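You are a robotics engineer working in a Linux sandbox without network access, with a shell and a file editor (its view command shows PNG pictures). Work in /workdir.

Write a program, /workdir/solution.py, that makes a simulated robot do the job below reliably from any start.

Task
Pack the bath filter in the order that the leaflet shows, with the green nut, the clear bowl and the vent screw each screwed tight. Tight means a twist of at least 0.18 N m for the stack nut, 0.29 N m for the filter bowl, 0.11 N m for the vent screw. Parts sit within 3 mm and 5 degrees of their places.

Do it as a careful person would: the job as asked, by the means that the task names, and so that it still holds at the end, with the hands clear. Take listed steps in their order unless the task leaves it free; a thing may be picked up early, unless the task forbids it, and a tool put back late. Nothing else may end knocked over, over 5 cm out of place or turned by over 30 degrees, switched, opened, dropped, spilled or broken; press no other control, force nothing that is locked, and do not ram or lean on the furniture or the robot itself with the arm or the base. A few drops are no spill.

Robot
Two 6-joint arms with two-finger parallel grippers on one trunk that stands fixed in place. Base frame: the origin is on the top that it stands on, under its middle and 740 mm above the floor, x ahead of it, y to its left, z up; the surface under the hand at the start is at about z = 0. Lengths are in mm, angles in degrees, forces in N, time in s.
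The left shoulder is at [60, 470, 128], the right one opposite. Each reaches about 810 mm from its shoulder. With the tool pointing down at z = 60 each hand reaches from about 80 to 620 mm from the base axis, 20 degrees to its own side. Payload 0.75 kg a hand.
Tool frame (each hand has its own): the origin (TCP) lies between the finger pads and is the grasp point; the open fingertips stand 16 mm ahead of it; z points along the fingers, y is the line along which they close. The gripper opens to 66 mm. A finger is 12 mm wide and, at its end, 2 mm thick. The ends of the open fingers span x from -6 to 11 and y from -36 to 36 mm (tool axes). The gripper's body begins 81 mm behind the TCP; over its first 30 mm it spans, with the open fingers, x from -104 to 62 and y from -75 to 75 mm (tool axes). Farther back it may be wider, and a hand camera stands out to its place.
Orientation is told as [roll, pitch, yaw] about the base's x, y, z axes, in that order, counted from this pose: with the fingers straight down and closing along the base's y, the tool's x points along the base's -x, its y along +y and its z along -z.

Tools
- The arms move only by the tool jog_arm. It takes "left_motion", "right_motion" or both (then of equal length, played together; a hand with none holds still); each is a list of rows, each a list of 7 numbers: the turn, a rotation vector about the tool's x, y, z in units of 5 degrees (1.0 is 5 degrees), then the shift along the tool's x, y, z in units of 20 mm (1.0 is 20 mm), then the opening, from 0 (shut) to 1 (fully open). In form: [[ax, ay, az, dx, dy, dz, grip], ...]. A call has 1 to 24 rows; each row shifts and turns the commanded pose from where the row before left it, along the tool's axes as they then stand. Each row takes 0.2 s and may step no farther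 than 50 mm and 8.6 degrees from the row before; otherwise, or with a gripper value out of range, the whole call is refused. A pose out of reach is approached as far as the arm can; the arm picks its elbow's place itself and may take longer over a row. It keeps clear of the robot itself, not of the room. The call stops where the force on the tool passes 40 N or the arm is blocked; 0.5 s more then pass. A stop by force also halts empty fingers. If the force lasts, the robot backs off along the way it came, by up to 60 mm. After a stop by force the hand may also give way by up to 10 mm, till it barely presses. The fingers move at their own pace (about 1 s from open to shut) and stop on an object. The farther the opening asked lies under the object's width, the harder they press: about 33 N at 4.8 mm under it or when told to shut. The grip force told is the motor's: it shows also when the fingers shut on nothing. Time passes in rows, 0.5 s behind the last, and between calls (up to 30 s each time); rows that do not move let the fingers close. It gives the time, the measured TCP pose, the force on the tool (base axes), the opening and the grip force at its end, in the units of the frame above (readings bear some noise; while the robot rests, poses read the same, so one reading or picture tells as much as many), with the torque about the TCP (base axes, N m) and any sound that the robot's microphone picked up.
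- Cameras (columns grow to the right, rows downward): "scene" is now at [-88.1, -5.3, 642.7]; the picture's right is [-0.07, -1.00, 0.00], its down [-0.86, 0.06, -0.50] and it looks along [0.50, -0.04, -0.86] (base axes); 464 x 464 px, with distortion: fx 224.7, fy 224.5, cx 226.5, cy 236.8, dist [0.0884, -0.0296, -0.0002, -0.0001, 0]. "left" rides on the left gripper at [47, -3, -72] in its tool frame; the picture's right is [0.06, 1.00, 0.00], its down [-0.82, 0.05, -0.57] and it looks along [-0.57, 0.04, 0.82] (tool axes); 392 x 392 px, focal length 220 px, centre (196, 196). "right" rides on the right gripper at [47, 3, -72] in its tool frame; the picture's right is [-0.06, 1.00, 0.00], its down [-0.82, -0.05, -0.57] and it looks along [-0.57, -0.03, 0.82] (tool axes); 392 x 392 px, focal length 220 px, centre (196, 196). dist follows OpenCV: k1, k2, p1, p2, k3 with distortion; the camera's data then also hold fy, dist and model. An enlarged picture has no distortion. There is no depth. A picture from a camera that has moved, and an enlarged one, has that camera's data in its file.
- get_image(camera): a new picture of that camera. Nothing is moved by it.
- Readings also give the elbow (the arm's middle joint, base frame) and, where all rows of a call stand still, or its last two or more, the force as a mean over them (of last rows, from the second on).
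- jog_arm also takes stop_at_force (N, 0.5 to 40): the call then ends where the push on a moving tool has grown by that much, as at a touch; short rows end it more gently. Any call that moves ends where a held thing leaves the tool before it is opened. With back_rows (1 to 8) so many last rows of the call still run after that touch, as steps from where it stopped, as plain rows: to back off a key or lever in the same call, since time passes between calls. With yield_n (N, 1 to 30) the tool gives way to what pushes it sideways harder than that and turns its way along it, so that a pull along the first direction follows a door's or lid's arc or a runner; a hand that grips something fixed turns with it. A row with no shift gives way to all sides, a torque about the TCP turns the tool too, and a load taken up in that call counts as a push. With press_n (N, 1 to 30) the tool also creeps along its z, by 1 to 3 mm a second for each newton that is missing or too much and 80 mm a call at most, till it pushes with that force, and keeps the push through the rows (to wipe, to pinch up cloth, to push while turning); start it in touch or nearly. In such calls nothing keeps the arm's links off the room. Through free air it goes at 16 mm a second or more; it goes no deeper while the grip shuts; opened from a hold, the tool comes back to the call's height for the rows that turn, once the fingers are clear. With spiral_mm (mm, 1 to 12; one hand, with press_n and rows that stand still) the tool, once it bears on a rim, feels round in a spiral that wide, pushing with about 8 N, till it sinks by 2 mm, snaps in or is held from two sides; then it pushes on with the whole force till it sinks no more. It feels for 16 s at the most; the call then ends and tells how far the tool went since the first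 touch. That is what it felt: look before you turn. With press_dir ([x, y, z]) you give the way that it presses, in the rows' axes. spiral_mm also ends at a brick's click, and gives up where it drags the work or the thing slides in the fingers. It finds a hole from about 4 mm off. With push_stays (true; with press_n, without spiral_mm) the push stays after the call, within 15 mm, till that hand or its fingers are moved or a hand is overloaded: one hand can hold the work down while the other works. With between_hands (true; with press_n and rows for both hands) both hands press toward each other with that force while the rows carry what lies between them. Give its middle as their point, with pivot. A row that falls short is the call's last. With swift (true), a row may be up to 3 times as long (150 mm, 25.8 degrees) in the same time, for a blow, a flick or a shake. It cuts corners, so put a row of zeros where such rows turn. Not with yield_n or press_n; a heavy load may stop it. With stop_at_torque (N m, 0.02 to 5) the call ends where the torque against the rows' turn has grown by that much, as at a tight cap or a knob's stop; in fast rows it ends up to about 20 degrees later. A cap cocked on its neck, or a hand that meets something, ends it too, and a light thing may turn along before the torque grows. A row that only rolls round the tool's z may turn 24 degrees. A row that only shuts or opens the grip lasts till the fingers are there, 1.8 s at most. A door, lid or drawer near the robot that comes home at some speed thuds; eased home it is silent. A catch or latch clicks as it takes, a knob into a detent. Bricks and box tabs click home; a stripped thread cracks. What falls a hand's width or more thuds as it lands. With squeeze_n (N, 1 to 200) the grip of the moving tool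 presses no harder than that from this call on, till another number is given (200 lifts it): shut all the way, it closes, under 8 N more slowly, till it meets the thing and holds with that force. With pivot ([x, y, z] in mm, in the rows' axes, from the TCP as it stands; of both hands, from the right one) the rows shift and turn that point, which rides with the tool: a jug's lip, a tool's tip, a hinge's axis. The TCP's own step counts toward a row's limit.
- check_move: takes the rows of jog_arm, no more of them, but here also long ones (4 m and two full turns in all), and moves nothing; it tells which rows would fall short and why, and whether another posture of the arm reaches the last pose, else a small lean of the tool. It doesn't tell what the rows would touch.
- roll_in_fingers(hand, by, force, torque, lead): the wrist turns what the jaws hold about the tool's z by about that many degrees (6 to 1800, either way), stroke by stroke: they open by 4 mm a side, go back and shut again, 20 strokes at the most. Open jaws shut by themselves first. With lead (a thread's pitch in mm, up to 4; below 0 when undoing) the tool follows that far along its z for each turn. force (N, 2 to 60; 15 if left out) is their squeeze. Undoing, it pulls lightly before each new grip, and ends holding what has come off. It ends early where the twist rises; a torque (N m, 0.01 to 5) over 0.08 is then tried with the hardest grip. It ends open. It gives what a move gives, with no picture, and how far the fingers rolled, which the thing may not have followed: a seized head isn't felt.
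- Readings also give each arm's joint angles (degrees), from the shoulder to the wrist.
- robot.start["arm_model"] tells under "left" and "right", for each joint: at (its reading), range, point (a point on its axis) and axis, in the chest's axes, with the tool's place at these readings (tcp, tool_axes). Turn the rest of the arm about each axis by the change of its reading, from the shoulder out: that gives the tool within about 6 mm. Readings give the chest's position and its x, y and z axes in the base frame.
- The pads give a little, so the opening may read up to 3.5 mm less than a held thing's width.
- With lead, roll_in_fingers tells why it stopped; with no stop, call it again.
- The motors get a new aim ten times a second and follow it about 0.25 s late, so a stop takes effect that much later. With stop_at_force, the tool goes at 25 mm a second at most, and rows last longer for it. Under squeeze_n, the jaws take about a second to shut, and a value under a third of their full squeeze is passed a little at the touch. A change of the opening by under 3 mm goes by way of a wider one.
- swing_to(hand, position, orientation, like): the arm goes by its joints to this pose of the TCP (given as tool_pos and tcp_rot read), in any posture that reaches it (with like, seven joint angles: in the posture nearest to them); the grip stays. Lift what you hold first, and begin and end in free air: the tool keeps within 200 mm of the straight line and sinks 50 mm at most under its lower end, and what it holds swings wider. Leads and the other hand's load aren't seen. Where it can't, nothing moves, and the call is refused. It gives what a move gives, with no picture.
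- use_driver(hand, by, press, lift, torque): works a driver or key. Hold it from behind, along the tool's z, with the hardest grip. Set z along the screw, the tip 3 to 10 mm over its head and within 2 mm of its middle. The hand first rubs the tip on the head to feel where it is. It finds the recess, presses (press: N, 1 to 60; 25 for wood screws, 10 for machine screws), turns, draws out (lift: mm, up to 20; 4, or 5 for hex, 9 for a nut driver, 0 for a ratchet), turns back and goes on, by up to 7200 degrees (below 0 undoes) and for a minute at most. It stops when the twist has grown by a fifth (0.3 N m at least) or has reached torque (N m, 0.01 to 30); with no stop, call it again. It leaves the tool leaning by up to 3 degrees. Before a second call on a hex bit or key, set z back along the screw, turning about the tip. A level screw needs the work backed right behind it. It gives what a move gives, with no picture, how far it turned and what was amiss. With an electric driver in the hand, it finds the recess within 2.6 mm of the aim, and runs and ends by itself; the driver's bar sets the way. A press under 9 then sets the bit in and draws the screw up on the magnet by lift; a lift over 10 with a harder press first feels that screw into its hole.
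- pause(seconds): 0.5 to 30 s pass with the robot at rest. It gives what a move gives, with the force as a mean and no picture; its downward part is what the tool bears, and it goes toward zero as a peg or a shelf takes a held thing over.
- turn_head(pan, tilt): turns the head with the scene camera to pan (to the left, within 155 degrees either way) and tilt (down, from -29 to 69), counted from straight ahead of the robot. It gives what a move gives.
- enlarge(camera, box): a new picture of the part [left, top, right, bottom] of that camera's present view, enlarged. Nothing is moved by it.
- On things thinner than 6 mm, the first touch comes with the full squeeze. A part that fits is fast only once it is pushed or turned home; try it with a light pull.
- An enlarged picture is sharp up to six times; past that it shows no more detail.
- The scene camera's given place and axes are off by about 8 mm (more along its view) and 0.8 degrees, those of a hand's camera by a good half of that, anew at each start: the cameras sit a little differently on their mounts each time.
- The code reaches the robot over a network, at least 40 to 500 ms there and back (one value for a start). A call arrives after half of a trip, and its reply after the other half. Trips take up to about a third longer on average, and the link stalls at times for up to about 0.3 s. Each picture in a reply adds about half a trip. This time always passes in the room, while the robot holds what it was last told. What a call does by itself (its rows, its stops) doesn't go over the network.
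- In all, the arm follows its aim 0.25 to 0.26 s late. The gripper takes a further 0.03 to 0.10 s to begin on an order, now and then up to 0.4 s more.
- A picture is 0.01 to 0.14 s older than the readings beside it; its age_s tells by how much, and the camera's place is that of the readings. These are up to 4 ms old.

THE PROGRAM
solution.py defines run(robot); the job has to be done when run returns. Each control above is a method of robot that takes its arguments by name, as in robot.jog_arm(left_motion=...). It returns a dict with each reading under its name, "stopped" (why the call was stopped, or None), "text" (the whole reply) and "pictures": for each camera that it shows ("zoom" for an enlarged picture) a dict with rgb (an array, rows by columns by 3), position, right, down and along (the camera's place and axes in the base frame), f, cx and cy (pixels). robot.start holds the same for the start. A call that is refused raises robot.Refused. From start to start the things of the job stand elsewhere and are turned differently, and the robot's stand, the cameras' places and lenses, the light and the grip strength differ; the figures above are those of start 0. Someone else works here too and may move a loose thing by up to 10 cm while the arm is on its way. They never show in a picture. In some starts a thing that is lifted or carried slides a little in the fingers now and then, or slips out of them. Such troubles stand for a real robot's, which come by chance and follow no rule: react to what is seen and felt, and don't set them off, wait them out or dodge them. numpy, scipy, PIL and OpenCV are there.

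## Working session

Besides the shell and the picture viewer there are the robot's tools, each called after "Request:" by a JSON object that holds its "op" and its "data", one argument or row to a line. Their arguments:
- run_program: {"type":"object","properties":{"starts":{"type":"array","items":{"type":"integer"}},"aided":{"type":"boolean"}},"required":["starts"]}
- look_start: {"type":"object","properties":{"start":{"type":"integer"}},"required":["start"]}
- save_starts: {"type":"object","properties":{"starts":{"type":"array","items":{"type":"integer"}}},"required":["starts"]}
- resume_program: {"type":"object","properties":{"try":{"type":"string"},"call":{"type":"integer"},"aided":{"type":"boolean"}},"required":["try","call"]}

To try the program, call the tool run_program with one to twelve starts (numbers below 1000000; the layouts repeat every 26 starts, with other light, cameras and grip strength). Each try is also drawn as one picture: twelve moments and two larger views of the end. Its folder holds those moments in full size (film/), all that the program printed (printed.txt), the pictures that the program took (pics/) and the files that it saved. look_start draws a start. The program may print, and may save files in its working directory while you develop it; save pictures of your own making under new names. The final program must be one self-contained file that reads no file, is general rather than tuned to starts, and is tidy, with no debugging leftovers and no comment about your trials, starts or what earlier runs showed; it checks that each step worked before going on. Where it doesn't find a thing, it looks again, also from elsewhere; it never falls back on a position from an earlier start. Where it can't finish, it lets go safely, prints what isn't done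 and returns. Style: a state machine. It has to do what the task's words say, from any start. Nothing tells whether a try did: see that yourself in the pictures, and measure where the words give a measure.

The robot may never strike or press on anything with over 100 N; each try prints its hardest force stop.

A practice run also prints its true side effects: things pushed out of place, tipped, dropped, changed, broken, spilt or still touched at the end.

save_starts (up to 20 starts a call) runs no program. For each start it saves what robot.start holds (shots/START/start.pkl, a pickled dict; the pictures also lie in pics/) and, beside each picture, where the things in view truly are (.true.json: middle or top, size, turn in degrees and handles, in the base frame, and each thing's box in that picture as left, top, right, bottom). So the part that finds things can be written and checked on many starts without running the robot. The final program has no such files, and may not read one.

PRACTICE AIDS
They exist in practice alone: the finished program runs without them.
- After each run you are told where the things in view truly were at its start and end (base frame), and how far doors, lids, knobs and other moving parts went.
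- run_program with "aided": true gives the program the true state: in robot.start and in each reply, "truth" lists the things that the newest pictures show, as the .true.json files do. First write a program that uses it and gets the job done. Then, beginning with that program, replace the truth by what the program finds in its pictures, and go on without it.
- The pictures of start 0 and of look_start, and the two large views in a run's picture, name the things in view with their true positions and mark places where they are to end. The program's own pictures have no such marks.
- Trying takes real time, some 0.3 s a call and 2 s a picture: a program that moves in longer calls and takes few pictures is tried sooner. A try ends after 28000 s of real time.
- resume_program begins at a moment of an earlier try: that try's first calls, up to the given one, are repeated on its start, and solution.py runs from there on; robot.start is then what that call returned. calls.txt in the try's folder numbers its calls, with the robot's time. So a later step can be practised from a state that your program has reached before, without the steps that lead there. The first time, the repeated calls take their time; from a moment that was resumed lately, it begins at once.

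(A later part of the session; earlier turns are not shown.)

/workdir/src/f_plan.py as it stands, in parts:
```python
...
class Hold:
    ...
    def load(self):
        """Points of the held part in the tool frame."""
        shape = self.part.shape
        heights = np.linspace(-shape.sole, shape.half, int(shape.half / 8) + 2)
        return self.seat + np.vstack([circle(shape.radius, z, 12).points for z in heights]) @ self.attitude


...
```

```bash
cd /workdir && cat src/b_vision.py
```

```text
# ---------------------------------------------------------------------------- the parts


@dataclass(frozen=True)
class Shape:
    """A round part. `low` and `high` are the heights of its body as it lies loose, on a stem if it has one."""
    radius: float
    low: float
    high: float
    bore: float
    count: int = 1
    stem: float = 0.0

    @property
    def half(self):
        return (self.high - self.low) / 2

    @property
    def middle(self):
        return (self.high + self.low) / 2

    @property
    def sole(self):
        """How far its lowest point lies under its middle."""
        return self.middle if self.stem else self.half


SHAPES = {
    "seal ring": Shape(28.8, 12, 15.6, 24.2),
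    "grid disc": Shape(21, 0, 8, 4.5, 5),
    "felt pad": Shape(21, 0, 8, 4.5, 3),
    "carbon pad": Shape(21, 0, 8, 4.5, 2),
    "press disc": Shape(21, 0, 8, 4.5),
    "stack nut": Shape(13.7, 4, 14, 4.2, stem=7.5),
    "vent screw": Shape(11.9, 7, 21, 0, stem=3.7),
}
BOWL = Shape(28.8, 0, 130, 3.7)
BOWL_FOOT, BOWL_SHOULDER, TUBE_RADIUS, NIPPLE_RADIUS = 16.8, 122.0, 27.7, 9.0
ALL_SHAPES = {**SHAPES, "filter bowl": BOWL, "nipple": Shape(NIPPLE_RADIUS, BOWL_SHOULDER, BOWL.high, BOWL.bore)}


def sections(kind):
    """A part as a pile of cylinders: radius, and lower and upper end counted from its middle."""
    if kind == "filter bowl":
        ends = np.array([0, BOWL_FOOT, BOWL_SHOULDER, BOWL.high]) - BOWL.middle
        return list(zip((BOWL.radius, TUBE_RADIUS, NIPPLE_RADIUS), ends, ends[1:]))
    shape = ALL_SHAPES[kind]
    return [(shape.stem, -shape.sole, -shape.half)] * (shape.stem > 0) + [(shape.radius, -shape.half, shape.half)]


# The head: its box, the threaded boss on it and the rod, with their heights over the bench.
BOX_HALF, BOX_TOP = 44.6, 28.4
BOSS_RADIUS, BOSS_TOP = 22.0, 43.6
ROD_RADIUS, ROD_END_RADIUS, ROD_COLLAR, ROD_TOP = 3.87, 3.2, 131.0, 148.6

# The part of the bench on which the things of the job may lie.
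BENCH_X = (-10.0, 620.0)
BENCH_Y = (-560.0, 320.0)
ROBOT_FEET = ((np.zeros(2), 45.0), (SHOULDER["left"][:2], 100.0), (SHOULDER["right"][:2], 100.0))

# ---------------------------------------------------------------------------- pictures

# A finger's outline in the tool frame: x, y beyond the pad, z.
FINGER = np.array([[x, y, z] for z, xs, ys in ((16.5, (-2, 8.5), (0, 2)), (-20, (-9, 15), (0, 21)), (-55, (-28, 33), (0, 26)))
                   for x in xs for y in ys], float)


def solid(cylinders, centre=np.zeros(3), axes=np.eye(3), margin=1.0):
    """A screen: a test of which points lie in this pile of cylinders."""
    def contains(points):
        local = (points - centre) @ axes
        r, z = norm(local[..., :2]), local[..., 2]
        return np.any([(r < radius + margin) & (z > low - margin) & (z < high + margin) for radius, low, high in cylinders], axis=0)
    return contains


def fingers(p, axes, opening, margin=1.0):
    """A screen: a test of which points lie in the fingers of a hand."""
    def contains(points):
        x, y, z = np.moveaxis((points - p) @ axes, -1, 0)
        low, high, thick = (np.interp(z, (-55, -20, 16.5), bound) for bound in ((-28, -10, -4), (33, 16, 9), (26, 21, 2)))
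        beyond = np.abs(y) - opening / 2
        return (z < 16.5 + margin) & (x > low - margin) & (x < high + margin) & (beyond > -margin) & (beyond < thick + margin)
    return contains


def hidden(points, eye, screens):
    steps = np.r_[0.5:20:1.2, 20:70:3.0]
    sightlines = points[:, None] + steps[:, None] * unit(eye - points)[:, None]
    return np.any([np.zeros(len(points), bool)] + [screen(sightlines).any(1) for screen in screens], axis=0)


class View:
    """One picture, with colours relative to the bench's, and the camera that took it."""

    def __init__(self, picture, camera, arm=None):
        self.camera = camera
        self.rgb = np.array(picture["rgb"], np.uint8)
        self.size = self.rgb.shape[0]
        self.focal = np.array([picture["f"], picture.get("fy", picture["f"])])
        self.centre = np.array([picture["cx"], picture["cy"]])
        self.dist = picture.get("dist")
        self.told = (np.array(picture["position"], float),
                     np.array([picture[k] for k in ("right", "down", "along")], float).T)
        self.eye, self.axes = self.told
        self.joints = None if arm is None else arm.joints_of_camera(*self.told)
        self.opening = None if arm is None else arm.opening
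        self.tool = None
        self.bench = self.colour = None
        self.cues = {}
        self.masks = {}
        self.screens = []

    def local(self, points):
        return (points - self.eye) @ self.axes

    def project(self, points):
        c = self.local(points)
        xy = c[..., :2] / np.maximum(c[..., 2:], 1e-3)
        if self.dist is not None:
            r2 = np.minimum((xy ** 2).sum(-1, keepdims=True), 3.0)
            xy = xy * (1 + self.dist[0] * r2 + self.dist[1] * r2 ** 2)
        return xy * self.focal + self.centre

    def pixels_per_mm(self, point):
        return self.focal[0] / max(self.local(point)[2], 1.0)

    def inside(self, uv, margin=2):
        u, v = uv[..., 0], uv[..., 1]
        return (np.minimum(u, v) > margin) & (np.maximum(u, v) < self.size - margin)

    @staticmethod
    def sample(image, uv):
        uv = (np.clip(uv, -10, 5000) - 0.5).astype(np.float32)
        flat = uv if uv.ndim == 3 else uv.reshape(1, -1, 2)
        out = cv2.remap(image, flat[..., 0], flat[..., 1], cv2.INTER_LINEAR, borderMode=cv2.BORDER_REPLICATE)
        return out.reshape(uv.shape[:-1] + image.shape[2:]).astype(np.float32, copy=False)

    def shows(self, points, margin=2.0):
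        """Which points lie in the picture, and `margin` mm clear of this camera's own fingers."""
        uv = self.project(points)
        shown = self.inside(uv) & (self.local(points)[..., 2] > 20)
        if self.tool is None:
            return shown
        p, axes = self.tool
        key = tuple(np.round(self.local(p) / 0.3))
        if key not in self.masks:
            free = np.ones((self.size, self.size), np.uint8)
            for side in (-1, 1):
                corners = p + ((FINGER + [0, self.opening / 2, 0]) * [1, side, 1]) @ axes.T
                cv2.fillConvexPoly(free, cv2.convexHull(np.clip(self.project(corners), -3e4, 3e4).astype(np.int32)), 0)
            self.masks = {key: np.minimum(cv2.distanceTransform(free, cv2.DIST_L2, 3) / self.pixels_per_mm(p), 99)}
        return shown & (self.sample(self.masks[key], uv) > margin)

    def unscreened(self, points):
        """Which points lie in the picture with none of its screens before them."""
        return self.inside(self.project(points)) & ~hidden(points, self.eye, self.screens)

    def bench_colour(self):
        """The bench's colour in this picture, or None where too little of it shows."""
        grid = np.stack(np.meshgrid(np.arange(80, 500, 5.0), np.arange(-400, 250, 5.0), [0.0]), -1).reshape(-1, 3)
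        uv = self.project(grid)
        values = self.sample(self.rgb, uv[self.inside(uv)]) if self.inside(uv).sum() > 300 else np.zeros((0, 3))
        values = values[(values.mean(1) > 65) & (np.ptp(values, axis=1) < 0.22 * values.mean(1))]
        return np.median(values, axis=0) if len(values) > 250 else None

    def bench_colour_in(self, zoom):
        """The bench's colour in an enlarged part of this picture, which is exposed anew."""
        pixels = np.stack(np.meshgrid(*[np.linspace(10, zoom.size - 10, 30)] * 2), -1)
        rays = np.dstack([(pixels - zoom.centre) / zoom.focal, np.ones((30, 30))])
        here = self.sample(self.rgb, self.project(zoom.eye + 100 * rays @ zoom.axes.T))
        return self.bench * np.median((zoom.sample(zoom.rgb, pixels) + 1) / (here + 1), axis=(0, 1))

    def balance(self, bench):
        self.bench = bench
        self.colour = cv2.GaussianBlur(self.rgb.astype(np.float32), (0, 0), 0.7) / bench.astype(np.float32)
        self.cues = {}

    def cue(self, kind):
        """How much each pixel has the colour of that kind of part: about 1 on it, 0 on the bench."""
        if kind not in self.cues:
            r, g, b = np.moveaxis(self.colour, 2, 0)
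            light = (r + g + b) / 3
            scale = light + 0.15
            rules = {
                "grid disc": lambda: (b - r) / scale / 0.62,
                "felt pad": lambda: (np.minimum(np.minimum(r, g), b) - 1) / 0.33,
                "carbon pad": lambda: (1 - np.maximum(np.maximum(r, g), b) - 2 * np.maximum(b - r - 0.12, 0)) / 0.6,
                "press disc": lambda: (g - b - 0.3 * np.abs(r - 1.3 * g)) / scale / 0.65,
                "stack nut": lambda: (g - np.maximum(r, b)) / scale / 0.32,
                "vent screw": lambda: (r - g - 1.5 * np.abs(g - b)) / scale / 0.8,
                "seal ring": lambda: (r - g - np.abs(g - b)) / scale / 0.27,
                "head": lambda: cv2.GaussianBlur((b - g) / scale * (np.abs(b - r) < 0.2) * (light > 0.5), (0, 0), 1.0) / 0.055,
                "dark": lambda: -2 * np.log(light + 0.05) - 0.8,
            }
            self.cues = {kind: np.clip(rules.get(kind, rules["dark"])(), -1.5, 1.5).astype(np.float32)}
        return self.cues[kind]

    def shades(self):
        """Brightness and hue in three channels, for edges that have no known colour."""
        if "shades" not in self.cues:
            r, g, b = np.moveaxis(np.log(self.colour + 0.2), 2, 0)
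            self.cues["shades"] = np.dstack([2 * (r + g + b) / 3, 4 * (r - b), 3 * (r + b - 2 * g)])
        return self.cues["shades"]


@dataclass
class Outline:
    """Points of a model's edges, the edges' directions, and the way from the thing outward."""
    points: np.ndarray
    along: np.ndarray
    outward: np.ndarray

    def __add__(self, other):
        return Outline(*(np.vstack(pair) for pair in zip(self.fields(), other.fields())))

    def __getitem__(self, chosen):
        return Outline(*(values[chosen] for values in self.fields()))

    def fields(self):
        return self.points, self.along, self.outward


def circle(radius, z, count=48):
    a = (np.arange(count) + 0.5) * 2 * np.pi / count
    out = np.stack([np.cos(a), np.sin(a), 0 * a], -1)
    return Outline(radius * out + [0, 0, z], np.cross(UP, out), out)


def facing(outline, eye):
    return ((eye - outline.points) * outline.outward).sum(1) > 0


def flanks(radius, low, high, eye, count=8):
    """The two lines along which an upright cylinder on the z axis ends, as seen from `eye`."""
    spread = np.degrees(np.arccos(min(radius / max(norm(eye[:2]), 1e-6), 1.0)))
    out = np.repeat([about_z(bearing(eye) + side * spread)[:, 0] for side in (-1, 1)], count, axis=0)
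    heights = np.tile(np.linspace(low, high, count), 2)
    return Outline(radius * out + heights[:, None] * UP, np.tile(UP, (2 * count, 1)), out)


def box_edges(z):
    steps = np.linspace(-36, 36, 10)
    sides = np.repeat([about_z(a) for a in (0, 90, 180, 270)], len(steps), axis=0)
    along, out = sides[:, :, 1], sides[:, :, 0]
    return Outline(BOX_HALF * out + np.tile(steps, 4)[:, None] * along + z * UP, along, out)


def silhouette(top, bottom, eye):
    near = facing(top, eye)
    return top[~near] + bottom[near]


def brow(top, eye):
    """The upper edge of a shaded wall that faces the eye."""
    return Outline(top.points, top.along, np.tile(UP, (len(top.points), 1)))[facing(top, eye)]


def bowl_outline(eye):
    sole = circle(BOWL.radius, -BOWL.half, 64)
    nipple = silhouette(circle(NIPPLE_RADIUS, BOWL.half, 24), circle(NIPPLE_RADIUS, BOWL_SHOULDER - BOWL.half, 24), eye)
    return nipple + sole[facing(sole, eye)] + brow(circle(BOWL.radius, BOWL_FOOT - BOWL.half, 64), eye)


def rod_outline(eye):
    edges = box_edges(BOX_TOP) + circle(BOSS_RADIUS, BOSS_TOP, 32) + circle(ROD_END_RADIUS, ROD_TOP, 16)
    return edges[~facing(edges, eye)] + flanks(ROD_RADIUS, 50, ROD_COLLAR - 1, eye, 16) \
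        + flanks(ROD_RADIUS, ROD_COLLAR + 1, ROD_TOP - 2, eye, 12)


def part_outline(kind, eye):
    """The edges at which a thing's colour ends, in its own frame, as seen from `eye`."""
    if kind == "head":
        return box_edges(BOX_TOP)
    if kind == "filter bowl":
        return bowl_outline(eye)
    shape = SHAPES[kind]
    top, bottom = circle(shape.radius, shape.half), circle(shape.radius, -shape.half)
    if kind == "felt pad":
        return top
    near = facing(top, eye)
    outline = silhouette(top, bottom, eye)
    if shape.half > 5 and norm(eye[:2]) > 0.35 * eye[2]:
        outline += flanks(shape.radius, -0.6 * shape.half, 0.6 * shape.half, eye, 4)
    if kind == "seal ring":
        bore = circle(shape.bore, shape.half)[near] + circle(shape.bore, -shape.half)[~near]
        outline += Outline(bore.points, bore.along, -bore.outward)
    return outline


def rims(kind, eye):
    """All edges that a close picture shows of a thing, in its own frame."""
    if kind == "rod":
        return rod_outline(eye)
    shape = ALL_SHAPES[kind]
    pile = sections(kind)
    outline = circle(shape.bore, shape.half, 20 if shape.bore < 10 else 48)[:None if shape.bore else 0]
    if kind == "seal ring":
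        under = circle(shape.bore, -shape.half)
        outline += under[~facing(under, eye)]
    for radius, low, high in pile:
        ends = circle(radius, low, int(16 + 1.5 * radius)) + circle(radius, high, int(16 + 1.5 * radius))
        front = ends.outward @ unit(at_height(eye, 0))
        if radius != TUBE_RADIUS:
            outline += ends[(front if kind == "filter bowl" and radius == BOWL.radius else np.abs(front)) > 0.2]
        if norm(eye[:2]) > max(0.35 * abs(eye[2]), 2 * radius) and high - low > 3.7:
            outline += flanks(radius, low + 1, high - 1, eye, int(np.clip(high - low, 5, 16)))
    if kind == "seal ring":
        return outline[(outline.points[:, 2] > 0) | facing(outline, eye) | (norm(outline.points[:, :2]) < shape.bore + 1)]
    return outline[~hidden(outline.points, eye, [solid(pile[::2] if kind == "filter bowl" else pile, margin=-0.3)])]


def trace(view, image, points, along, outward, reach):
    """Looks across each projected edge for the place where `image` falls, or its channels change, most steeply.

    Gives the places found, the directions looked in, and the height of the step there.
    """
    uv = view.project(points)
    tangent = view.project(points + 0.05 * along) - uv
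    normal = unit(tangent[:, ::-1] * [1, -1] + 1e-12)
    normal *= np.where(((view.project(points + 0.05 * outward) - uv) * normal).sum(1) < 0, -1, 1)[:, None]
    step = 0.5
    offsets = step * np.arange(-np.ceil(reach / step) - 4, np.ceil(reach / step) + 5)
    profile = view.sample(image, uv[:, None] + offsets[None, :, None] * normal[:, None])
    blur = max(1.5, 0.25 * reach)
    slope = -ndimage.gaussian_filter1d(profile, blur, axis=1, order=1, mode="nearest")
    slope = slope if image.ndim == 2 else norm(slope)
    favoured = slope * np.exp(-0.4 * (offsets / reach) ** 2)
    rows, best = np.arange(len(uv)), favoured[:, 3:-3].argmax(1) + 3
    before, peak, after = (slope[rows, best + k] for k in (-1, 0, 1))
    shift = np.clip(0.5 * (before - after) / np.minimum(before - 2 * peak + after, -1e-6), -1, 1)
    return uv + (offsets[best] + step * shift)[:, None] * normal, normal, peak * 2.5 * np.hypot(blur, 2.0)


def solve(residual, x, prior, scale, rounds=4):
    """A few robust Gauss-Newton steps; `prior` gives each unknown's spread about zero."""
    for _ in range(rounds):
        r = residual(x)
        jacobian = np.stack([(residual(x + 0.01 * e) - r) / 0.01 for e in np.eye(len(x))], 1)
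        weight = 1 / (1 + (r / scale) ** 2) / scale ** 2
        normal = jacobian.T @ (weight[:, None] * jacobian) + np.diag(1 / prior ** 2)
        x = x - np.linalg.solve(normal, jacobian.T @ (weight * r) + x / prior ** 2)
    return x


@dataclass
class Fit:
    """A thing's place and axes as found in pictures, with the share of its outline seen and matched."""
    kind: str
    centre: np.ndarray
    axes: np.ndarray
    visible: float
    support: float

    @property
    def tilt(self):
        return angle_between(self.axes[:, 2], UP)


def fit_outline(views, kind, centre, axes=np.eye(3), reach=4.0, spread=(8.0, 8.0, 8.0), tilt=0.0, yaw=0.0, by_colour=True):
    """Moves a thing's outline onto the edges in the pictures, starting `reach` mm off at most.

    `spread`, `tilt` and `yaw` tell how far it may be from the given place and axes.
    It goes by the edge of the thing's own colour, or else by all its rims.
    """
    prior = np.r_[spread, tilt, tilt, yaw]
    free = np.eye(6)[prior > 0]
    x = np.zeros(len(free))

    def pose(x):
        full = x @ free
        return centre + full[:3], turn(full[3:]) @ axes

    def misfit(x):
        origin, frame = pose(x)
        return np.concatenate([((view.project(origin + points @ frame.T) - found) * normal).sum(1) / span
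                               for view, points, found, normal, span in edges])

    for stage in (1, 2 / 3, 1 / 3, 0):
        origin, frame = pose(x)
        edges, total, seen = [], 0, 0
        for view in views:
            outline = (part_outline if by_colour else rims)(kind, (view.eye - origin) @ frame)
            total += len(outline.points)
            outline = outline[(view.shows if by_colour else view.unscreened)(origin + outline.points @ frame.T)]
            if len(outline.points) < 10:
                continue
            seen += len(outline.points)
            ppm = view.pixels_per_mm(origin + outline.points.mean(0) @ frame.T)
            fine = max(1.3, 0.3 * ppm)
            span = fine * max(reach * ppm / fine, 1) ** stage
            found, normal, height = trace(view, view.cue(kind) if by_colour else view.shades(), origin + outline.points @ frame.T,
                                          outline.along @ frame.T, outline.outward @ frame.T, span)
            strong = height > (0.22 if by_colour else 0.08)
            edges.append((view, outline.points[strong], found[strong], normal[strong], span))
        if sum(len(edge[1]) for edge in edges) < 8:
            return None
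        x = solve(misfit, x, prior[prior > 0], 0.35, 3)
    return Fit(kind, *pose(x), seen / total, (np.abs(misfit(x)) < 0.6).sum() / seen)


def rim_match(view, kind, centre, axes, shifts):
    """How strong the edges are under a thing's rims, at each of these shifts."""
    outline = rims(kind, (view.eye - centre) @ axes)
    outline = outline[view.unscreened(centre + outline.points @ axes.T)]
    if len(outline.points) < 10:
        return np.zeros(len(shifts))
    points = centre + outline.points @ axes.T
    across = 0.7 * unit(np.cross(outline.along @ axes.T, points - view.eye) + 1e-9)
    one, other = (view.sample(view.shades(), view.project(points + side * across + shifts[:, None])) for side in (-1, 1))
    return np.sqrt(np.minimum(norm(one - other), 0.5)).mean(1)


def shift_grid(*spans):
    """All sums of multiples of the given directions; a span is a direction, its reach and its step."""
    steps = np.meshgrid(*[np.arange(-reach, reach + step / 2, step) for _, reach, step in spans])
    return np.stack(steps, -1).reshape(-1, len(spans)) @ np.array([direction for direction, _, _ in spans])


def fit_held(own, side, kind, centre, axes, most_swing):
    """How a part lies between the fingers, which it may have slid and swung in.

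    The holding hand's own picture gives the line on which it lies, the one from the side its place along that line.
    """
    pinch = own.tool[1][:, 1]
    if kind == "filter bowl":
        slides = shift_grid((np.cross(pinch, UP), 8, 1), (UP, 20, 1)) - 8 * UP
        centre = centre + slides[rim_match(side, kind, centre, axes, slides).argmax()]
    ray = unit(centre - own.eye)
    shifts = shift_grid((pinch, 1.5, 0.75), (np.cross(ray, pinch), 9.6, 0.8), (ray, 4, 4))
    steps = shift_grid((np.array([1.0, 0]), 8, 0.5), (np.array([0, 1.0]), 3.5, 0.5))
    options = []
    for swing in np.linspace(-most_swing, most_swing, 15):
        frame = turn(swing * pinch) @ axes
        match = rim_match(own, kind, centre, frame, shifts) - 0.002 * norm(shifts)
        fit = fit_outline([own], kind, centre + shifts[match.argmax()], frame, 1.5, (2.0, 2.0, 2.0), by_colour=False)
        if fit:
            ray = unit(fit.centre - own.eye)
            beside = rim_match(side, kind, fit.centre, frame, steps @ [ray, UP]) - 0.002 * norm(steps)
            deeper, higher = steps[beside.argmax()]
            options.append((match.max() + beside.max() - 0.002 * abs(swing), fit.centre + deeper * ray, frame, higher))
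    if not options:
        return None
    _, centre, axes, higher = max(options, key=lambda option: option[0])
    side.eye = side.eye - higher * UP
    return fit_outline([own, side], kind, centre, axes, 1.2, (3.0, 3.0, 3.0), 4.0, by_colour=False)


def camera_error(view, kind, centre, axes, reach):
    """How far a camera truly lies beside and over its reckoned place, to judge by a fixed thing in its picture."""
    ray = unit(view.axes @ np.r_[(view.size / 2 - view.centre) / view.focal, 1])
    across = unit(np.cross(ray, UP))
    shifts = shift_grid((across, reach, 0.5), (UP, reach, 0.5))
    match = rim_match(view, kind, centre, axes, shifts) * (1 - 0.1 * (norm(shifts) / reach) ** 2)
    fit = fit_outline([view], kind, centre + shifts[match.argmax()], axes, 1.0, (1.0, 1.0, 1.0), by_colour=False)
    if fit is None or fit.support < 0.4:
        return None
    error = centre - fit.centre
    return error - ray * (error[:2] @ ray[:2]) / (ray[:2] @ ray[:2])


def fit_on_filter(views, kind, centre, highest):
    """Finds a part that sits on the filter at its place, or up to `highest` over it."""
    shifts = np.arange(-3, highest, 0.5)[:, None] * UP
    start = centre + shifts[sum(rim_match(view, kind, centre, np.eye(3), shifts) for view in views).argmax()]
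    tilt = 6.0 if kind == "seal ring" else 0.0
    return fit_outline(views, kind, start, reach=1.5, spread=(0.7, 0.7, 2.0), tilt=tilt, by_colour=False)


def disc_on_top(view, centre):
    """The kind of disc whose colour shows where the top of a disc with this middle would be."""
    face = centre + np.vstack([circle(radius, SHAPES["felt pad"].half, 24).points for radius in (8, 13, 18)])
    pixels = view.project(face[view.shows(face)])
    if len(pixels) < 12:
        return None
    coloured = ("grid disc", "carbon pad", "press disc")
    return next((kind for kind in coloured if np.median(view.sample(view.cue(kind), pixels)) > 0.5), "felt pad")


def wall_colour(view, fit):
    """How much the wall of a found part has that part's colour."""
    wall = circle(SHAPES[fit.kind].radius, 0)
    points = fit.centre + wall[facing(wall, view.eye - fit.centre)].points
    return view.sample(view.cue(fit.kind), view.project(points)).mean()


class Plan:
    """A picture laid on the level plane at height z, cut to what it shows of the bench."""

    CELL = 2.5

    def __init__(self, view, z, around=None, within=None):
        bounds = (BENCH_X, BENCH_Y) if around is None else [(c - within - 40, c + within + 40) for c in around[:2]]
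        xs, ys = (np.arange(*b, self.CELL) for b in bounds)
        grid = np.stack(np.meshgrid(xs, ys, [z], indexing="ij"), -1)[:, :, 0].astype(np.float32)
        uv = view.project(grid)
        rays = grid - view.eye
        valid = view.shows(grid, 3.0) & (-rays[..., 2] > 0.3 * norm(rays)) & (rays @ view.axes[:, 2] < view.focal[0] / 0.42)
        left, top, width, height = cv2.boundingRect(valid.astype(np.uint8))
        self.cut = np.s_[top:top + max(height, 1), left:left + max(width, 1)]
        self.view, self.points, self.uv, self.valid = view, grid, uv[self.cut], valid[self.cut].astype(np.float32)
        self.shares = {}

    def lay(self, image):
        return self.view.sample(image, self.uv)

    def mean(self, laid, inner, outer):
        """The mean over a ring about each point, and the share of that ring which the picture shows."""
        reach = int(outer / self.CELL)
        distance = self.CELL * np.hypot(*np.mgrid[-reach:reach + 1, -reach:reach + 1])
        kernel = ((distance >= inner) & (distance < outer)).astype(np.float32)
        kernel /= kernel.sum()
        if (inner, outer) not in self.shares:
            self.shares[inner, outer] = cv2.filter2D(self.valid, -1, kernel, borderType=cv2.BORDER_CONSTANT)
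        share = self.shares[inner, outer]
        total = cv2.filter2D(laid * self.valid, -1, kernel, borderType=cv2.BORDER_CONSTANT)
        return total / np.maximum(share, 0.05), share


def peaks(points, score, floor, most):
    """The best local maxima that lie off the robot's own feet."""
    tops = (score > floor) & (score == cv2.dilate(score, np.ones((13, 13), np.uint8)))
    for centre, radius in ROBOT_FEET:
        tops &= norm(points[..., :2] - centre) > radius
    return points[tops][np.argsort(-score[tops])[:most]].astype(float)


def find_parts(view, kinds=SHAPES, around=None, within=None):
    """The loose parts that a picture shows lying on the bench."""
    plan = Plan(view, 8.0, around, within)
    found = []
    for kind in kinds:
        shape = SHAPES[kind]
        cue = np.clip(plan.lay(view.cue(kind)), -0.3, 1.1)
        body, share = plan.mean(cue, shape.bore if kind == "seal ring" else 0, shape.radius - 0.5)
        rim, _ = plan.mean(cue, shape.radius + 3, shape.radius + 10)
        score = np.where((share > 0.55) & (body > 0.38), body - np.maximum(rim, -0.1), 0)
        for peak in peaks(plan.points[plan.cut], score, 0.28, shape.count + 5):
            guess = at_height(on_level(view.eye, peak, shape.high if kind == "felt pad" else shape.middle), shape.middle)
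            loose = 0.06 * norm(guess - view.eye)
            fit = fit_outline([view], kind, guess, spread=(loose,) * 3)
            if fit and fit.visible > 0.55 and fit.support > 0.6 and norm(fit.centre - guess) < 2 * loose:
                found.append(fit)
    return found


def spot_contrast(views, kind, z, radius, rim):
    """How much a spot at height z stands out from its rim in that cue, over all pictures, all over the bench."""
    total = weight = None
    for view in views:
        plan = Plan(view, z)
        if total is None:
            total, weight = np.zeros((2,) + plan.points.shape[:2], np.float32)
        cue = np.clip(plan.lay(view.cue(kind)), -0.7, 1.0)
        body, share = plan.mean(cue, 0, radius)
        total[plan.cut] += (share > 0.7) * (body - np.maximum(plan.mean(cue, *rim)[0], -0.7 if kind == "dark" else 0))
        weight[plan.cut] += share > 0.7
    return plan.points, total / (weight + 0.3)


def edge_match(views, kind, centre, axes, within):
    """Tries the outline at every level shift up to `within`; gives the best match and its place."""
    steps = np.arange(-within, within + 1, 2.0)
    shifts = np.stack(np.meshgrid(steps, steps, [0.0]), -1).reshape(-1, 1, 3)
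    total, count = 0.0, 10.0
    for view in views:
        outline = part_outline(kind, (view.eye - centre) @ axes)
        points, out = centre + outline.points @ axes.T + shifts, 1.6 * outline.outward @ axes.T
        inner, outer = (view.sample(view.cue(kind), view.project(points + side * out)) for side in (-1, 1))
        shown = view.shows(points)
        total, count = total + (np.clip(inner - outer, -0.2, 0.5) * shown).sum(1), count + shown.sum(1)
    best = np.argmax(total / count)
    return (total / count)[best], centre + shifts[best, 0], axes


def best_fit(views, kind, spots, within, yaws=(0,)):
    """The thing at that one of the spots where its outline matches best, if it matches well."""
    matches = []
    for spot in spots:
        showing = sorted((v for v in views if v.shows(spot[None], -1)[0]), key=lambda v: -v.pixels_per_mm(spot))[:6]
        matches += [(*edge_match(showing, kind, spot, about_z(yaw), within), showing) for yaw in yaws if showing]
    if not matches:
        return None
    match, centre, axes, showing = max(matches, key=lambda m: m[0])
    fit = fit_outline(showing, kind, centre, axes, spread=(4.0, 4.0, 2.0), yaw=5.0 * (len(yaws) > 1))
    return fit if fit and match > 0.2 and match * fit.support > 0.12 else None


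def find_head(views):
    spots = peaks(*spot_contrast(views, "head", BOX_TOP, 43, (68, 85)), 0.15, 3)
    return best_fit(views, "head", [at_height(spot, 0) for spot in spots], 22, range(-40, 41, 8))


def find_bowl(views):
    points, foot = spot_contrast(views, "dark", 9.0, 27, (33, 42))
    nipple = spot_contrast(views, "dark", 127.0, 9, (12, 22))[1]
    spots = peaks(points, np.maximum(foot, 0) * (np.maximum(nipple, 0) + 0.04), 0.01, 16)
    return best_fit(views, "filter bowl", [at_height(spot, BOWL.middle) for spot in spots], 10)


def on_level(eye, point, z):
    """Where the ray from the eye through the point meets the level z."""
    return eye + (point - eye) * (z - eye[2]) / (point[2] - eye[2])
```

```bash
cd /workdir && cat src/c_calib.py src/e_arm.py src/h_run.py devrun.py build.sh x3.py
```

```text
# ---------------------------------------------------------------------------- calibration


class ArmModel:
    """How an arm's true pose differs from the read one, and where its camera truly sits."""

    # Joint offsets, give of the three pitch joints per N m, shift and turn of the camera, shift of the foot.
    SPREAD = np.r_[0.8, 0.5, 0.6, 3.0, 3.0, 3.0, 0.04, 0.1, 0.25, 6.0, 6.0, 6.0, 0.3, 0.3, 0.3, 9.0, 2.5, 2.5]

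    def __init__(self, hand):
        self.hand = hand
        side = 1 if hand == "right" else -1
        along, right = unit(np.array([-0.5741, -0.0343 * side, 0.8181])), np.array([-0.0597 * side, 0.9982, 0])
        down = unit(np.cross(along, right))
        self.mount = np.array([47.5, 2.87 * side, -71.5]), np.stack([np.cross(down, along), down, along], 1)
        self.values = np.zeros(len(self.SPREAD))

    def joint_error(self, q, values=None):
        values = self.values if values is None else values
        error = values[:6].copy()
        error[[1, 2, 4]] += values[6:9] * gravity_load(self.hand, q)[[1, 2, 4]]
        return error

    def true_pose(self, q, values=None):
        values = self.values if values is None else values
        p, axes = forward(self.hand, q + self.joint_error(q, values))
        return p + values[15:], axes

    def joints_for(self, p, axes):
        """The read joint angles at which the tool truly has this pose."""
        q = inverse(self.hand, p - self.values[15:], axes)
        return q - self.joint_error(q - self.values[:6])

    def camera(self, p, axes, values=None):
        values = self.values if values is None else values
        return p + axes @ (self.mount[0] + values[9:12]), axes @ turn(values[12:15]) @ self.mount[1]

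    def place(self, view, values=None):
        view.tool = self.true_pose(view.joints, values)
        view.eye, view.axes = self.camera(*view.tool, values)


class SceneModel:
    """How the scene camera's true place differs from the told one."""

    SPREAD = np.r_[8.0, 8.0, 10.0, 0.8, 0.8, 0.8]

    def __init__(self):
        self.values = np.zeros(6)

    def place(self, view, values=None):
        values = self.values if values is None else values
        view.eye, view.axes = view.told[0] + view.told[1] @ values[:3], view.told[1] @ turn(values[3:])


@dataclass(eq=False)
class Sighting:
    """A part's middle in the frame of the camera that saw it."""
    view: View
    kind: str
    local: np.ndarray
    quality: float

    def spot(self):
        return on_level(self.view.eye, self.view.eye + self.view.axes @ self.local, SHAPES[self.kind].middle)


@dataclass(eq=False)
class Part:
    kind: str
    centre: np.ndarray
    sightings: list = field(default_factory=list)
    seen: int = 3
    failures: list = field(default_factory=list)

    @property
    def shape(self):
        return ALL_SHAPES[self.kind]

    def block(self):
        return Block(at_height(self.centre, 0), self.centre[2] + self.shape.half, self.shape.radius)


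def sight(view, **where):
    return [Sighting(view, fit.kind, view.local(fit.centre), fit.visible * fit.support)
            for fit in find_parts(view, **where)]


def middle_of_work(views):
    """Where the head stands or, while that is hidden, the middle of the loose parts; None if neither shows."""
    head = find_head(views)
    spots = [head.centre] if head else [sighting.spot() for view in views for sighting in sight(view)]
    return at_height(np.median(spots, axis=0), 0) if spots else None


def adjust(models, parts):
    """Fits the cameras' errors and the parts' places to all sightings together."""
    parts = [part for part in parts if len({s.view for s in part.sightings}) > 1]
    pairs = [(i, s) for i, part in enumerate(parts) for s in part.sightings]
    views = list({s.view: None for _, s in pairs})
    which_part = np.array([i for i, _ in pairs])
    which_view = np.array([views.index(s.view) for _, s in pairs])
    seen = np.array([s.local for _, s in pairs])
    ray = unit(seen)
    across = unit(np.cross(ray, [0, 1, 0]))
    sigma = np.array([(0.12 + 0.3 / s.view.focal[0] * s.local[2]) / s.quality ** 2
                      * (3 if s.kind == "seal ring" else 1) for _, s in pairs])
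    whiten = np.stack([across, np.cross(ray, across), ray * (sigma / (0.08 * norm(seen)))[:, None]], 1)
    whiten /= sigma[:, None, None]
    ends = np.cumsum([0] + [len(m.values) for m in models.values()])
    spans = {name: slice(a, b) for name, a, b in zip(models, ends, ends[1:])}
    spread = np.concatenate([m.SPREAD for m in models.values()])
    heights = np.array([[SHAPES[part.kind].middle] for part in parts])
    placed = {}

    def residual(x):
        for name, model in models.items():
            if not np.array_equal(placed.get(name), x[spans[name]]):
                placed[name] = x[spans[name]].copy()
                for view in views:
                    if view.camera == name:
                        model.place(view, placed[name])
        centres = np.hstack([x[ends[-1]:].reshape(-1, 2), heights])[which_part]
        eyes, axes = np.array([v.eye for v in views])[which_view], np.array([v.axes for v in views])[which_view]
        error = np.einsum("nij,nj->ni", whiten, np.einsum("ni,nij->nj", centres - eyes, axes) - seen)
        size = np.maximum(norm(error), 1e-6)
        tempered = error * (np.sqrt(4 * np.log1p(size ** 2 / 4)) / size)[:, None]
        return np.r_[tempered.ravel(), x[:ends[-1]] / spread]

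    start = np.concatenate([m.values for m in models.values()] + [part.centre[:2] for part in parts])
    result = least_squares(residual, start, method="trf", max_nfev=25, diff_step=None)
    for name, model in models.items():
        model.values = result.x[spans[name]]
    for part, xy, z in zip(parts, result.x[ends[-1]:].reshape(-1, 2), heights):
        part.centre = np.r_[xy, z]
    return norm(residual(result.x)[:3 * len(pairs)].reshape(-1, 3))


def common_shift(sightings, parts):
    """The shift that lays most of one picture's sightings on known parts."""
    gaps = np.array([(part.centre - s.spot())[:2] for s in sightings for part in parts if part.kind == s.kind]
                    or np.zeros((0, 2)))
    gaps = gaps[norm(gaps) < 70]
    if not len(gaps):
        return np.zeros(3)
    close = norm(gaps[:, None] - gaps[None]) < 14
    return np.r_[gaps[close[np.argmax(close.sum(1) - norm(gaps) / 100)]].mean(0), 0]


def gather(sightings, parts, gate, shift=0.0, add=True):
    """Adds each sighting to the nearest part of its kind, or makes a new part of it."""
    for s in sightings:
        spot = s.spot() + shift
        near = min((p for p in parts if p.kind == s.kind), key=lambda p: norm(p.centre - spot), default=None)
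        if near and norm(near.centre - spot) < gate:
            near.sightings.append(s)
        elif add:
            parts.append(Part(s.kind, spot, [s]))


def calibrate(models, views):
    """Calibrates all cameras from pictures of the loose parts; gives these and the typical misfit."""
    parts = []
    for view in views:
        models[view.camera].place(view)
        if view.camera == "scene":
            gather(sight(view), parts, 15)
    for view in views:
        if view.camera != "scene":
            sightings = sight(view)
            gather(sightings, parts, 22, common_shift(sightings, parts), add=False)
    adjust(models, parts)
    sightings = []
    for view in views:
        models[view.camera].place(view)
        sightings += sight(view)
    sightings.sort(key=lambda s: -s.quality)
    for gate in (15, 8):
        parts = []
        gather(sightings, parts, gate)
        misfit = adjust(models, parts)
        for view in views:
            models[view.camera].place(view)
    return best_parts(parts), np.median(misfit)


def best_parts(parts):
    """Of each kind, as many of the best seen as the job has."""
    ranked = sorted(parts, key=lambda part: -sum(s.quality ** 4 for s in part.sightings))
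    return [part for kind, shape in SHAPES.items() for part in [p for p in ranked if p.kind == kind][:shape.count]]


# ---------------------------------------------------------------------------- the arms


class Arm:
    """One arm, moved in true poses. It leads each joint by its sag and its friction."""

    ROW_SHIFT, ROW_TURN, ROWS = 36.0, 6.5, 24
    ROLL_STIFFNESS = 0.17  # N m a degree

    def __init__(self, robot, hand):
        self.robot, self.hand = robot, hand
        self.model = ArmModel(hand)
        self.grip = 1.0
        self.command = None
        self.station = None
        self.trim = np.zeros((2, 6))
        self.note(robot.start)
        p, axes = forward(hand, self.q)
        self.camera_bias = robot.start["pictures"][hand]["position"] - p - axes @ self.model.mount[0]

    def note(self, reply):
        """Takes over the readings of a reply."""
        self.q = inverse(self.hand, np.array(reply[self.hand + "_tool_pos"]), from_rpy(reply[self.hand + "_tcp_rot"]))
        self.opening = reply[self.hand + "_width"]
        self.readings = list(reply[self.hand + "_joint angles"])
        self.force = np.array(reply[self.hand + "_contact_force"])
        self.twist = -np.array(reply[self.hand + "_moment"]) @ forward(self.hand, self.q)[1][:, 2]
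        if reply["stopped"] or "out of reach" in reply["text"]:
            self.command = None
        return reply

    @property
    def pose(self):
        return self.model.true_pose(self.q)

    def joints_of_camera(self, eye, axes):
        tool = axes @ self.model.mount[1].T
        return inverse(self.hand, eye - self.camera_bias - tool @ self.model.mount[0], tool)

    def lead(self, q, sense):
        """The joint command under which the joints, moving in these senses, come to rest at q."""
        load = gravity_load(self.hand, q)
        sag = [0, 0.09, 0, 0, 0, 0] + load * [0, 0.14, 0.12, 0, 0.3, 0]
        friction = [0.13, 0.16, 0, 0.12, 0.12, 0.11] + np.abs(load) * [0, 0.09, 0.08, 0, 0, 0]
        rising = (1 + sense) / 2
        return q - sag + sense * friction + rising * self.trim[1] + (1 - rising) * self.trim[0]

    def resume(self):
        """Makes the commanded pose known again; it is lost at a stop, and drifts over many calls."""
        p, axes = forward(self.hand, self.lead(self.q, np.zeros(6)))
        try:
            self.note(self.robot.swing_to(hand=self.hand, position=p.tolist(), orientation=to_rpy(axes).tolist(),
                                          like=self.readings))
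            self.command = p, axes
        except self.robot.Refused:
            self.command = forward(self.hand, self.q)

    def rows_to(self, p, axes):
        """Rows that take the command to this read pose."""
        p0, axes0 = self.command
        step = turn_vector(axes0.T @ axes)
        count = int(max(norm(p - p0) / 49, norm(step) / 8.5)) + 1
        self.command = p, axes
        return [np.r_[step / count / 5, (p - p0) @ axes0 @ turn(step * k / count) / count / 20, self.grip].tolist()
                for k in range(count)]

    def allows(self, stations):
        """Whether the robot, which keeps clear of itself, would go on through these read joint angles."""
        if self.command is None:
            self.resume()
        poses = [self.command] + [forward(self.hand, q) for q in [*np.linspace(self.q, stations[0], 7)[1:], *stations[1:]]]
        rows = [np.r_[turn_vector(axes0.T @ axes) / 5, (p - p0) @ axes0 / 20, self.grip].tolist()
                for (p0, axes0), (p, axes) in zip(poses, poses[1:])]
        return "fall short" not in self.robot.check_move(**{self.hand + "_motion": rows})["text"]

    def send(self, rows, **options):
        for first in range(0, len(rows), self.ROWS):
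            reply = self.note(self.robot.jog_arm(**{self.hand + "_motion": rows[first:first + self.ROWS]}, **options))
            if self.command is None:
                break
        return reply

    def follow(self, joints, learn=0.3, **options):
        """Passes through these read joint angles, one to a row."""
        if self.command is None:
            self.resume()
        rows, at = [], self.q
        for q in joints:
            sense = np.where(np.abs(q - at) > 0.012, np.sign(q - at), 0)
            at = np.where(sense != 0, q, at)
            rows += self.rows_to(*forward(self.hand, self.lead(q, sense)))
        reply = self.send(rows, **options)
        if self.command is not None:
            miss = np.clip(q - self.q, -0.4, 0.4)
            self.trim = np.clip(self.trim + learn * miss * np.array([sense < 0, sense > 0]), -0.8, 0.8)
        return reply

    def nudge(self, shift, rows=1, **options):
        """Shifts the fingertips a little by the joints that stick least; a coordinate given as nan is left free."""
        bound = ~np.isnan(shift)

        def tip(q):
            p, axes = forward(self.hand, q)
            return (p + FINGERTIP * axes[:, 2])[bound]

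        jacobian = np.array([(tip(self.q + 0.1 * e) - tip(self.q)) / 0.1 for e in np.eye(6)]).T
        ease = np.diag([1, 0, bound[2], 0, bound[0], 0]) + 1e-4 * np.eye(6)
        change = ease @ jacobian.T @ np.linalg.solve(jacobian @ ease @ jacobian.T, shift[bound])
        return self.follow([self.q + change * (k + 1) / rows for k in range(rows)], **options)

    def line(self, p, axes=None, step=12.0):
        """Read joint angles along the straight line from here to a true pose."""
        p0, axes0 = self.pose
        change = np.zeros(3) if axes is None else turn_vector(axes0.T @ axes)
        count = int(max(norm(p - p0) / step, norm(change) / self.ROW_TURN)) + 1
        return [self.model.joints_for(p0 + t * (p - p0), axes0 @ turn(t * change))
                for t in np.arange(1, count + 1) / count]

    def move(self, p, axes=None, step=12.0, **options):
        return self.follow(self.line(p, axes, step), **options)

    def sweep(self, stations):
        """Goes by the joints through these read joint angles, easing in and out."""
        stations = np.array([self.q, *stations])
        lengths = [max(np.abs(b - a).sum() / 2 / self.ROW_TURN, np.abs(b - a).max() / self.ROW_TURN,
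                       norm(forward(self.hand, b)[0] - forward(self.hand, a)[0]) / self.ROW_SHIFT, 1e-3)
                   for a, b in zip(stations, stations[1:])]
        marks = np.r_[0, np.cumsum(lengths)]
        count = int(marks[-1]) + 3
        pace = np.cumsum(np.minimum(np.minimum(np.arange(count) + 1, count - np.arange(count)), 2.5))
        return self.follow(np.array([np.interp(pace / pace[-1] * marks[-1], marks, column) for column in stations.T]).T)

    def set_opening(self, width, **options):
        """Moves the fingers alone; 0 shuts them as hard as they can."""
        self.grip = float(np.clip(width / FULL_OPENING, 0, 1))
        return self.send([[0, 0, 0, 0, 0, 0, self.grip]], **options)

    def let_go(self, width):
        """Stops pushing and twisting, then opens the fingers."""
        self.follow([self.q], learn=0)
        return self.set_opening(width)

    def spin(self, angle, pace, drop=0.0, **options):
        """Turns the last joint to this angle, by `pace` a row, while the tool sinks by `drop`."""
        p, axes = self.pose
        goal = np.r_[self.model.joints_for(p - drop * UP, axes)[:5] if drop else self.q[:5], angle]
        rows = int(abs(angle - self.q[5]) / pace) + 1
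        return self.follow(np.linspace(self.q, goal, rows + 1)[1:], learn=0, **options)


def run(robot):
    job = Job(robot)
    state = job.survey
    while state:
        try:
            state = state()
        except robot.Refused as refusal:
            print("A move was refused:", refusal)
            for arm in job.arms.values():
                arm.command = None
            state = None if state == job.give_up else job.give_up


# ---- development harness
import pickle, os, traceback
np.set_printoptions(suppress=True, precision=2, linewidth=200)
class Counting:
    def __init__(s, robot): s._r = robot; s.n = 0; s.start = robot.start; s.Refused = robot.Refused; s.last = robot.start
    def __getattr__(s, k):
        f = getattr(s._r, k)
        def call(**kw):
            s.n += 1
            s.last = f(**kw)
            r = s.last
            with open('replies.txt', 'a') as fo:
                fo.write('%d %s %s %s\n' % (s.n, k, {a: (len(b) if 'motion' in a else b) for a, b in kw.items()}, ' '.join('%s=%s' % (a.replace('contact_', ''), r[a]) for a in r if a.split('_')[0] in HANDS and (a.split('_')[0] + '_motion' in kw or a.split('_')[0] == kw.get('hand')) and 'elbow' not in a)))
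            if 'crack' in r.get('text','') or 'thud' in r.get('text','') or 'click' in r.get('text',''):
                with open('log.txt', 'a') as fo: fo.write('%4d SOUND %s\n' % (s.n, [l for l in r['text'].split('\n') if 'crack' in l or 'thud' in l or 'click' in l]))
            odd = [l for l in r.get('text', '').split('\n') if k != 'check_move' and any(w in l for w in ('short', 'reach', 'body', 'slid', 'slip'))]
            if odd:
                with open('log.txt', 'a') as fo: fo.write('%4d ODD %s %s\n' % (s.n, k, odd))
            if r.get('stopped'):
                with open('log.txt', 'a') as fo: fo.write('%4d STOP %s %s\n' % (s.n, k, r['stopped']))
            return s.last
        return call
def _fmt(x):
    if isinstance(x, (float, np.floating)): return '%.2f' % x
    if isinstance(x, (tuple, list)): return '(' + ', '.join(map(_fmt, x)) + ')'
    return str(x)
def _log(self, *a, view=None, fit=None):
    tag = ''
    if view is not None:
        _log.k += 1; tag = ' [v%d]' % _log.k
        im = cv2.resize(np.clip(view.rgb, 0, 255).astype(np.uint8), None, fx=2, fy=2, interpolation=cv2.INTER_CUBIC)
        for f in (fit if isinstance(fit, list) else [fit]):
            if f:
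                o = (rims if a[0] == 'rod' else part_outline)(f.kind, (view.eye - f.centre) @ f.axes); P = f.centre + o.points @ f.axes.T
                for u in np.clip(view.project(P[view.unscreened(P)]), -99, 999) * 2 - .5: cv2.circle(im, tuple(np.int32(u * 16)), 24, (0, 255, 255), -1, cv2.LINE_AA, 4)
        cv2.putText(im, '%d %s' % (_log.k, a[0]), (5, 25), 0, 0.8, (255, 255, 0), 2)
        cv2.imwrite('v%03d.jpg' % _log.k, im[..., ::-1])
        d = dict(view.__dict__); d['rgb'] = view.rgb.astype(np.uint8); d['colour'] = None; d['cues'] = {}; d['masks'] = {}; d['screens'] = []
        pickle.dump((d, [f and dict(f.__dict__) for f in (fit if isinstance(fit, list) else [fit])]), open('v%03d.pkl' % _log.k, 'wb'))
    with open('log.txt', 'a') as f: f.write('%4d %6.1f ' % (self.robot.n, self.robot.last.get('clock', 0)) + ' '.join(map(_fmt, a)) + tag + '\n')
_log.k = 0
Job.log = _log
class _P(pickle.Pickler):
    def persistent_id(s, o):
        if isinstance(o, Counting): return 'robot'
        if isinstance(o, type) and o.__name__ in globals() and globals()[o.__name__] is o and o.__module__ == Job.__module__: return 'class:' + o.__name__
class _U(pickle.Unpickler):
    def persistent_load(s, k): return s.robot if k == 'robot' else globals()[k[6:]]
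def run(robot):
    robot = Counting(robot)
    if RESUME:
        u = _U(open(RESUME, 'rb')); u.robot = robot
        job, name, robot.n = u.load()
        state = getattr(job, STATE or name)
    else:
        job = Job(robot); state = job.survey
    while state:
        job.log('==', state.__name__, job.done)
        _P(open('s%04d_%s.pkl' % (robot.n, state.__name__), 'wb')).dump((job, state.__name__, robot.n))
        try: state = state()
        except Exception:
            job.log(traceback.format_exc()); print(traceback.format_exc()[-600:]); break
    import resource
    print('ended at step', job.done, 'peak MB', resource.getrusage(0).ru_maxrss // 1024, 'cpu', int(resource.getrusage(0).ru_utime))
RESUME = STATE = None
#!/bin/sh
# usage: build.sh [extra files]  -> solution.py
cd /workdir; cat src/[a-z]_*.py "$@" > solution.py; python3 -m py_compile solution.py

RESUME='/workdir/runs/037_start22/s0081_align.pkl'; STATE='exp'
def exp(self):
    arm = self.hold.arm; oth = self.other(arm)
    top = self.world.head.centre + ROD_TOP * UP
    p, axes = arm.pose
    self.log('rod top in tool', (top - p) @ axes, self.hold.seat, self.hold.lean, angle_between(axes[:, 2], -UP))
    v = self.cameras.picture(oth.hand); self.log('w', view=v)
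    self.log('w', view=self.cameras.closer(v, top, 60))
    v = self.cameras.picture('scene'); self.log('w', view=self.cameras.closer(v, top, 80))
    for k, hd in enumerate((-25, 20)):
        heading = outward(oth.hand, top) + hd
        axes = leaning(heading, 50)
        eye = at_height(top - 230 * about_z(heading)[:, 0], 150)
        self.go(oth, oth.model.joints_for(eye - axes @ oth.model.mount[0], axes))
        v = self.cameras.picture(oth.hand); self.log('w', view=self.cameras.closer(v, top, 70))
Job.exp = exp
```

```bash
cd /workdir && python3 - <<'E'
import json,glob
for s in range(26):
    seen={}
    for f in glob.glob(f'shots/{s}/pics/*.true.json'):
        d=json.load(open(f))
        for t in (d if isinstance(d,list) else d.get('things',d)):
            if t.get('tilt',0): seen[t['name']]=(t['centre'],t['tilt'],t['yaw'])
    print(s,seen)
E
```

```text
0 {}
1 {}
2 {}
3 {}
4 {}
5 {}
6 {}
7 {}
8 {}
9 {}
10 {}
11 {}
12 {}
13 {}
14 {}
15 {}
16 {}
17 {'vent screw': ([375.0, 91.0, 10.0], 38, -86.0)}
18 {}
19 {}
20 {}
21 {}
22 {}
23 {}
24 {}
25 {}
```

Request:
{"op": "save_starts", "data": {
  "starts": [43,69,95,1017]
}}

```text
shots/43: start.pkl, pics/000_scene.true.json, pics/000_right.true.json, pics/000_left.true.json
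shots/69: start.pkl, pics/000_scene.true.json, pics/000_right.true.json, pics/000_left.true.json
shots/95: start.pkl, pics/000_scene.true.json, pics/000_right.true.json, pics/000_left.true.json
shots/1017: start.pkl, pics/000_scene.true.json, pics/000_right.true.json, pics/000_left.true.json
```

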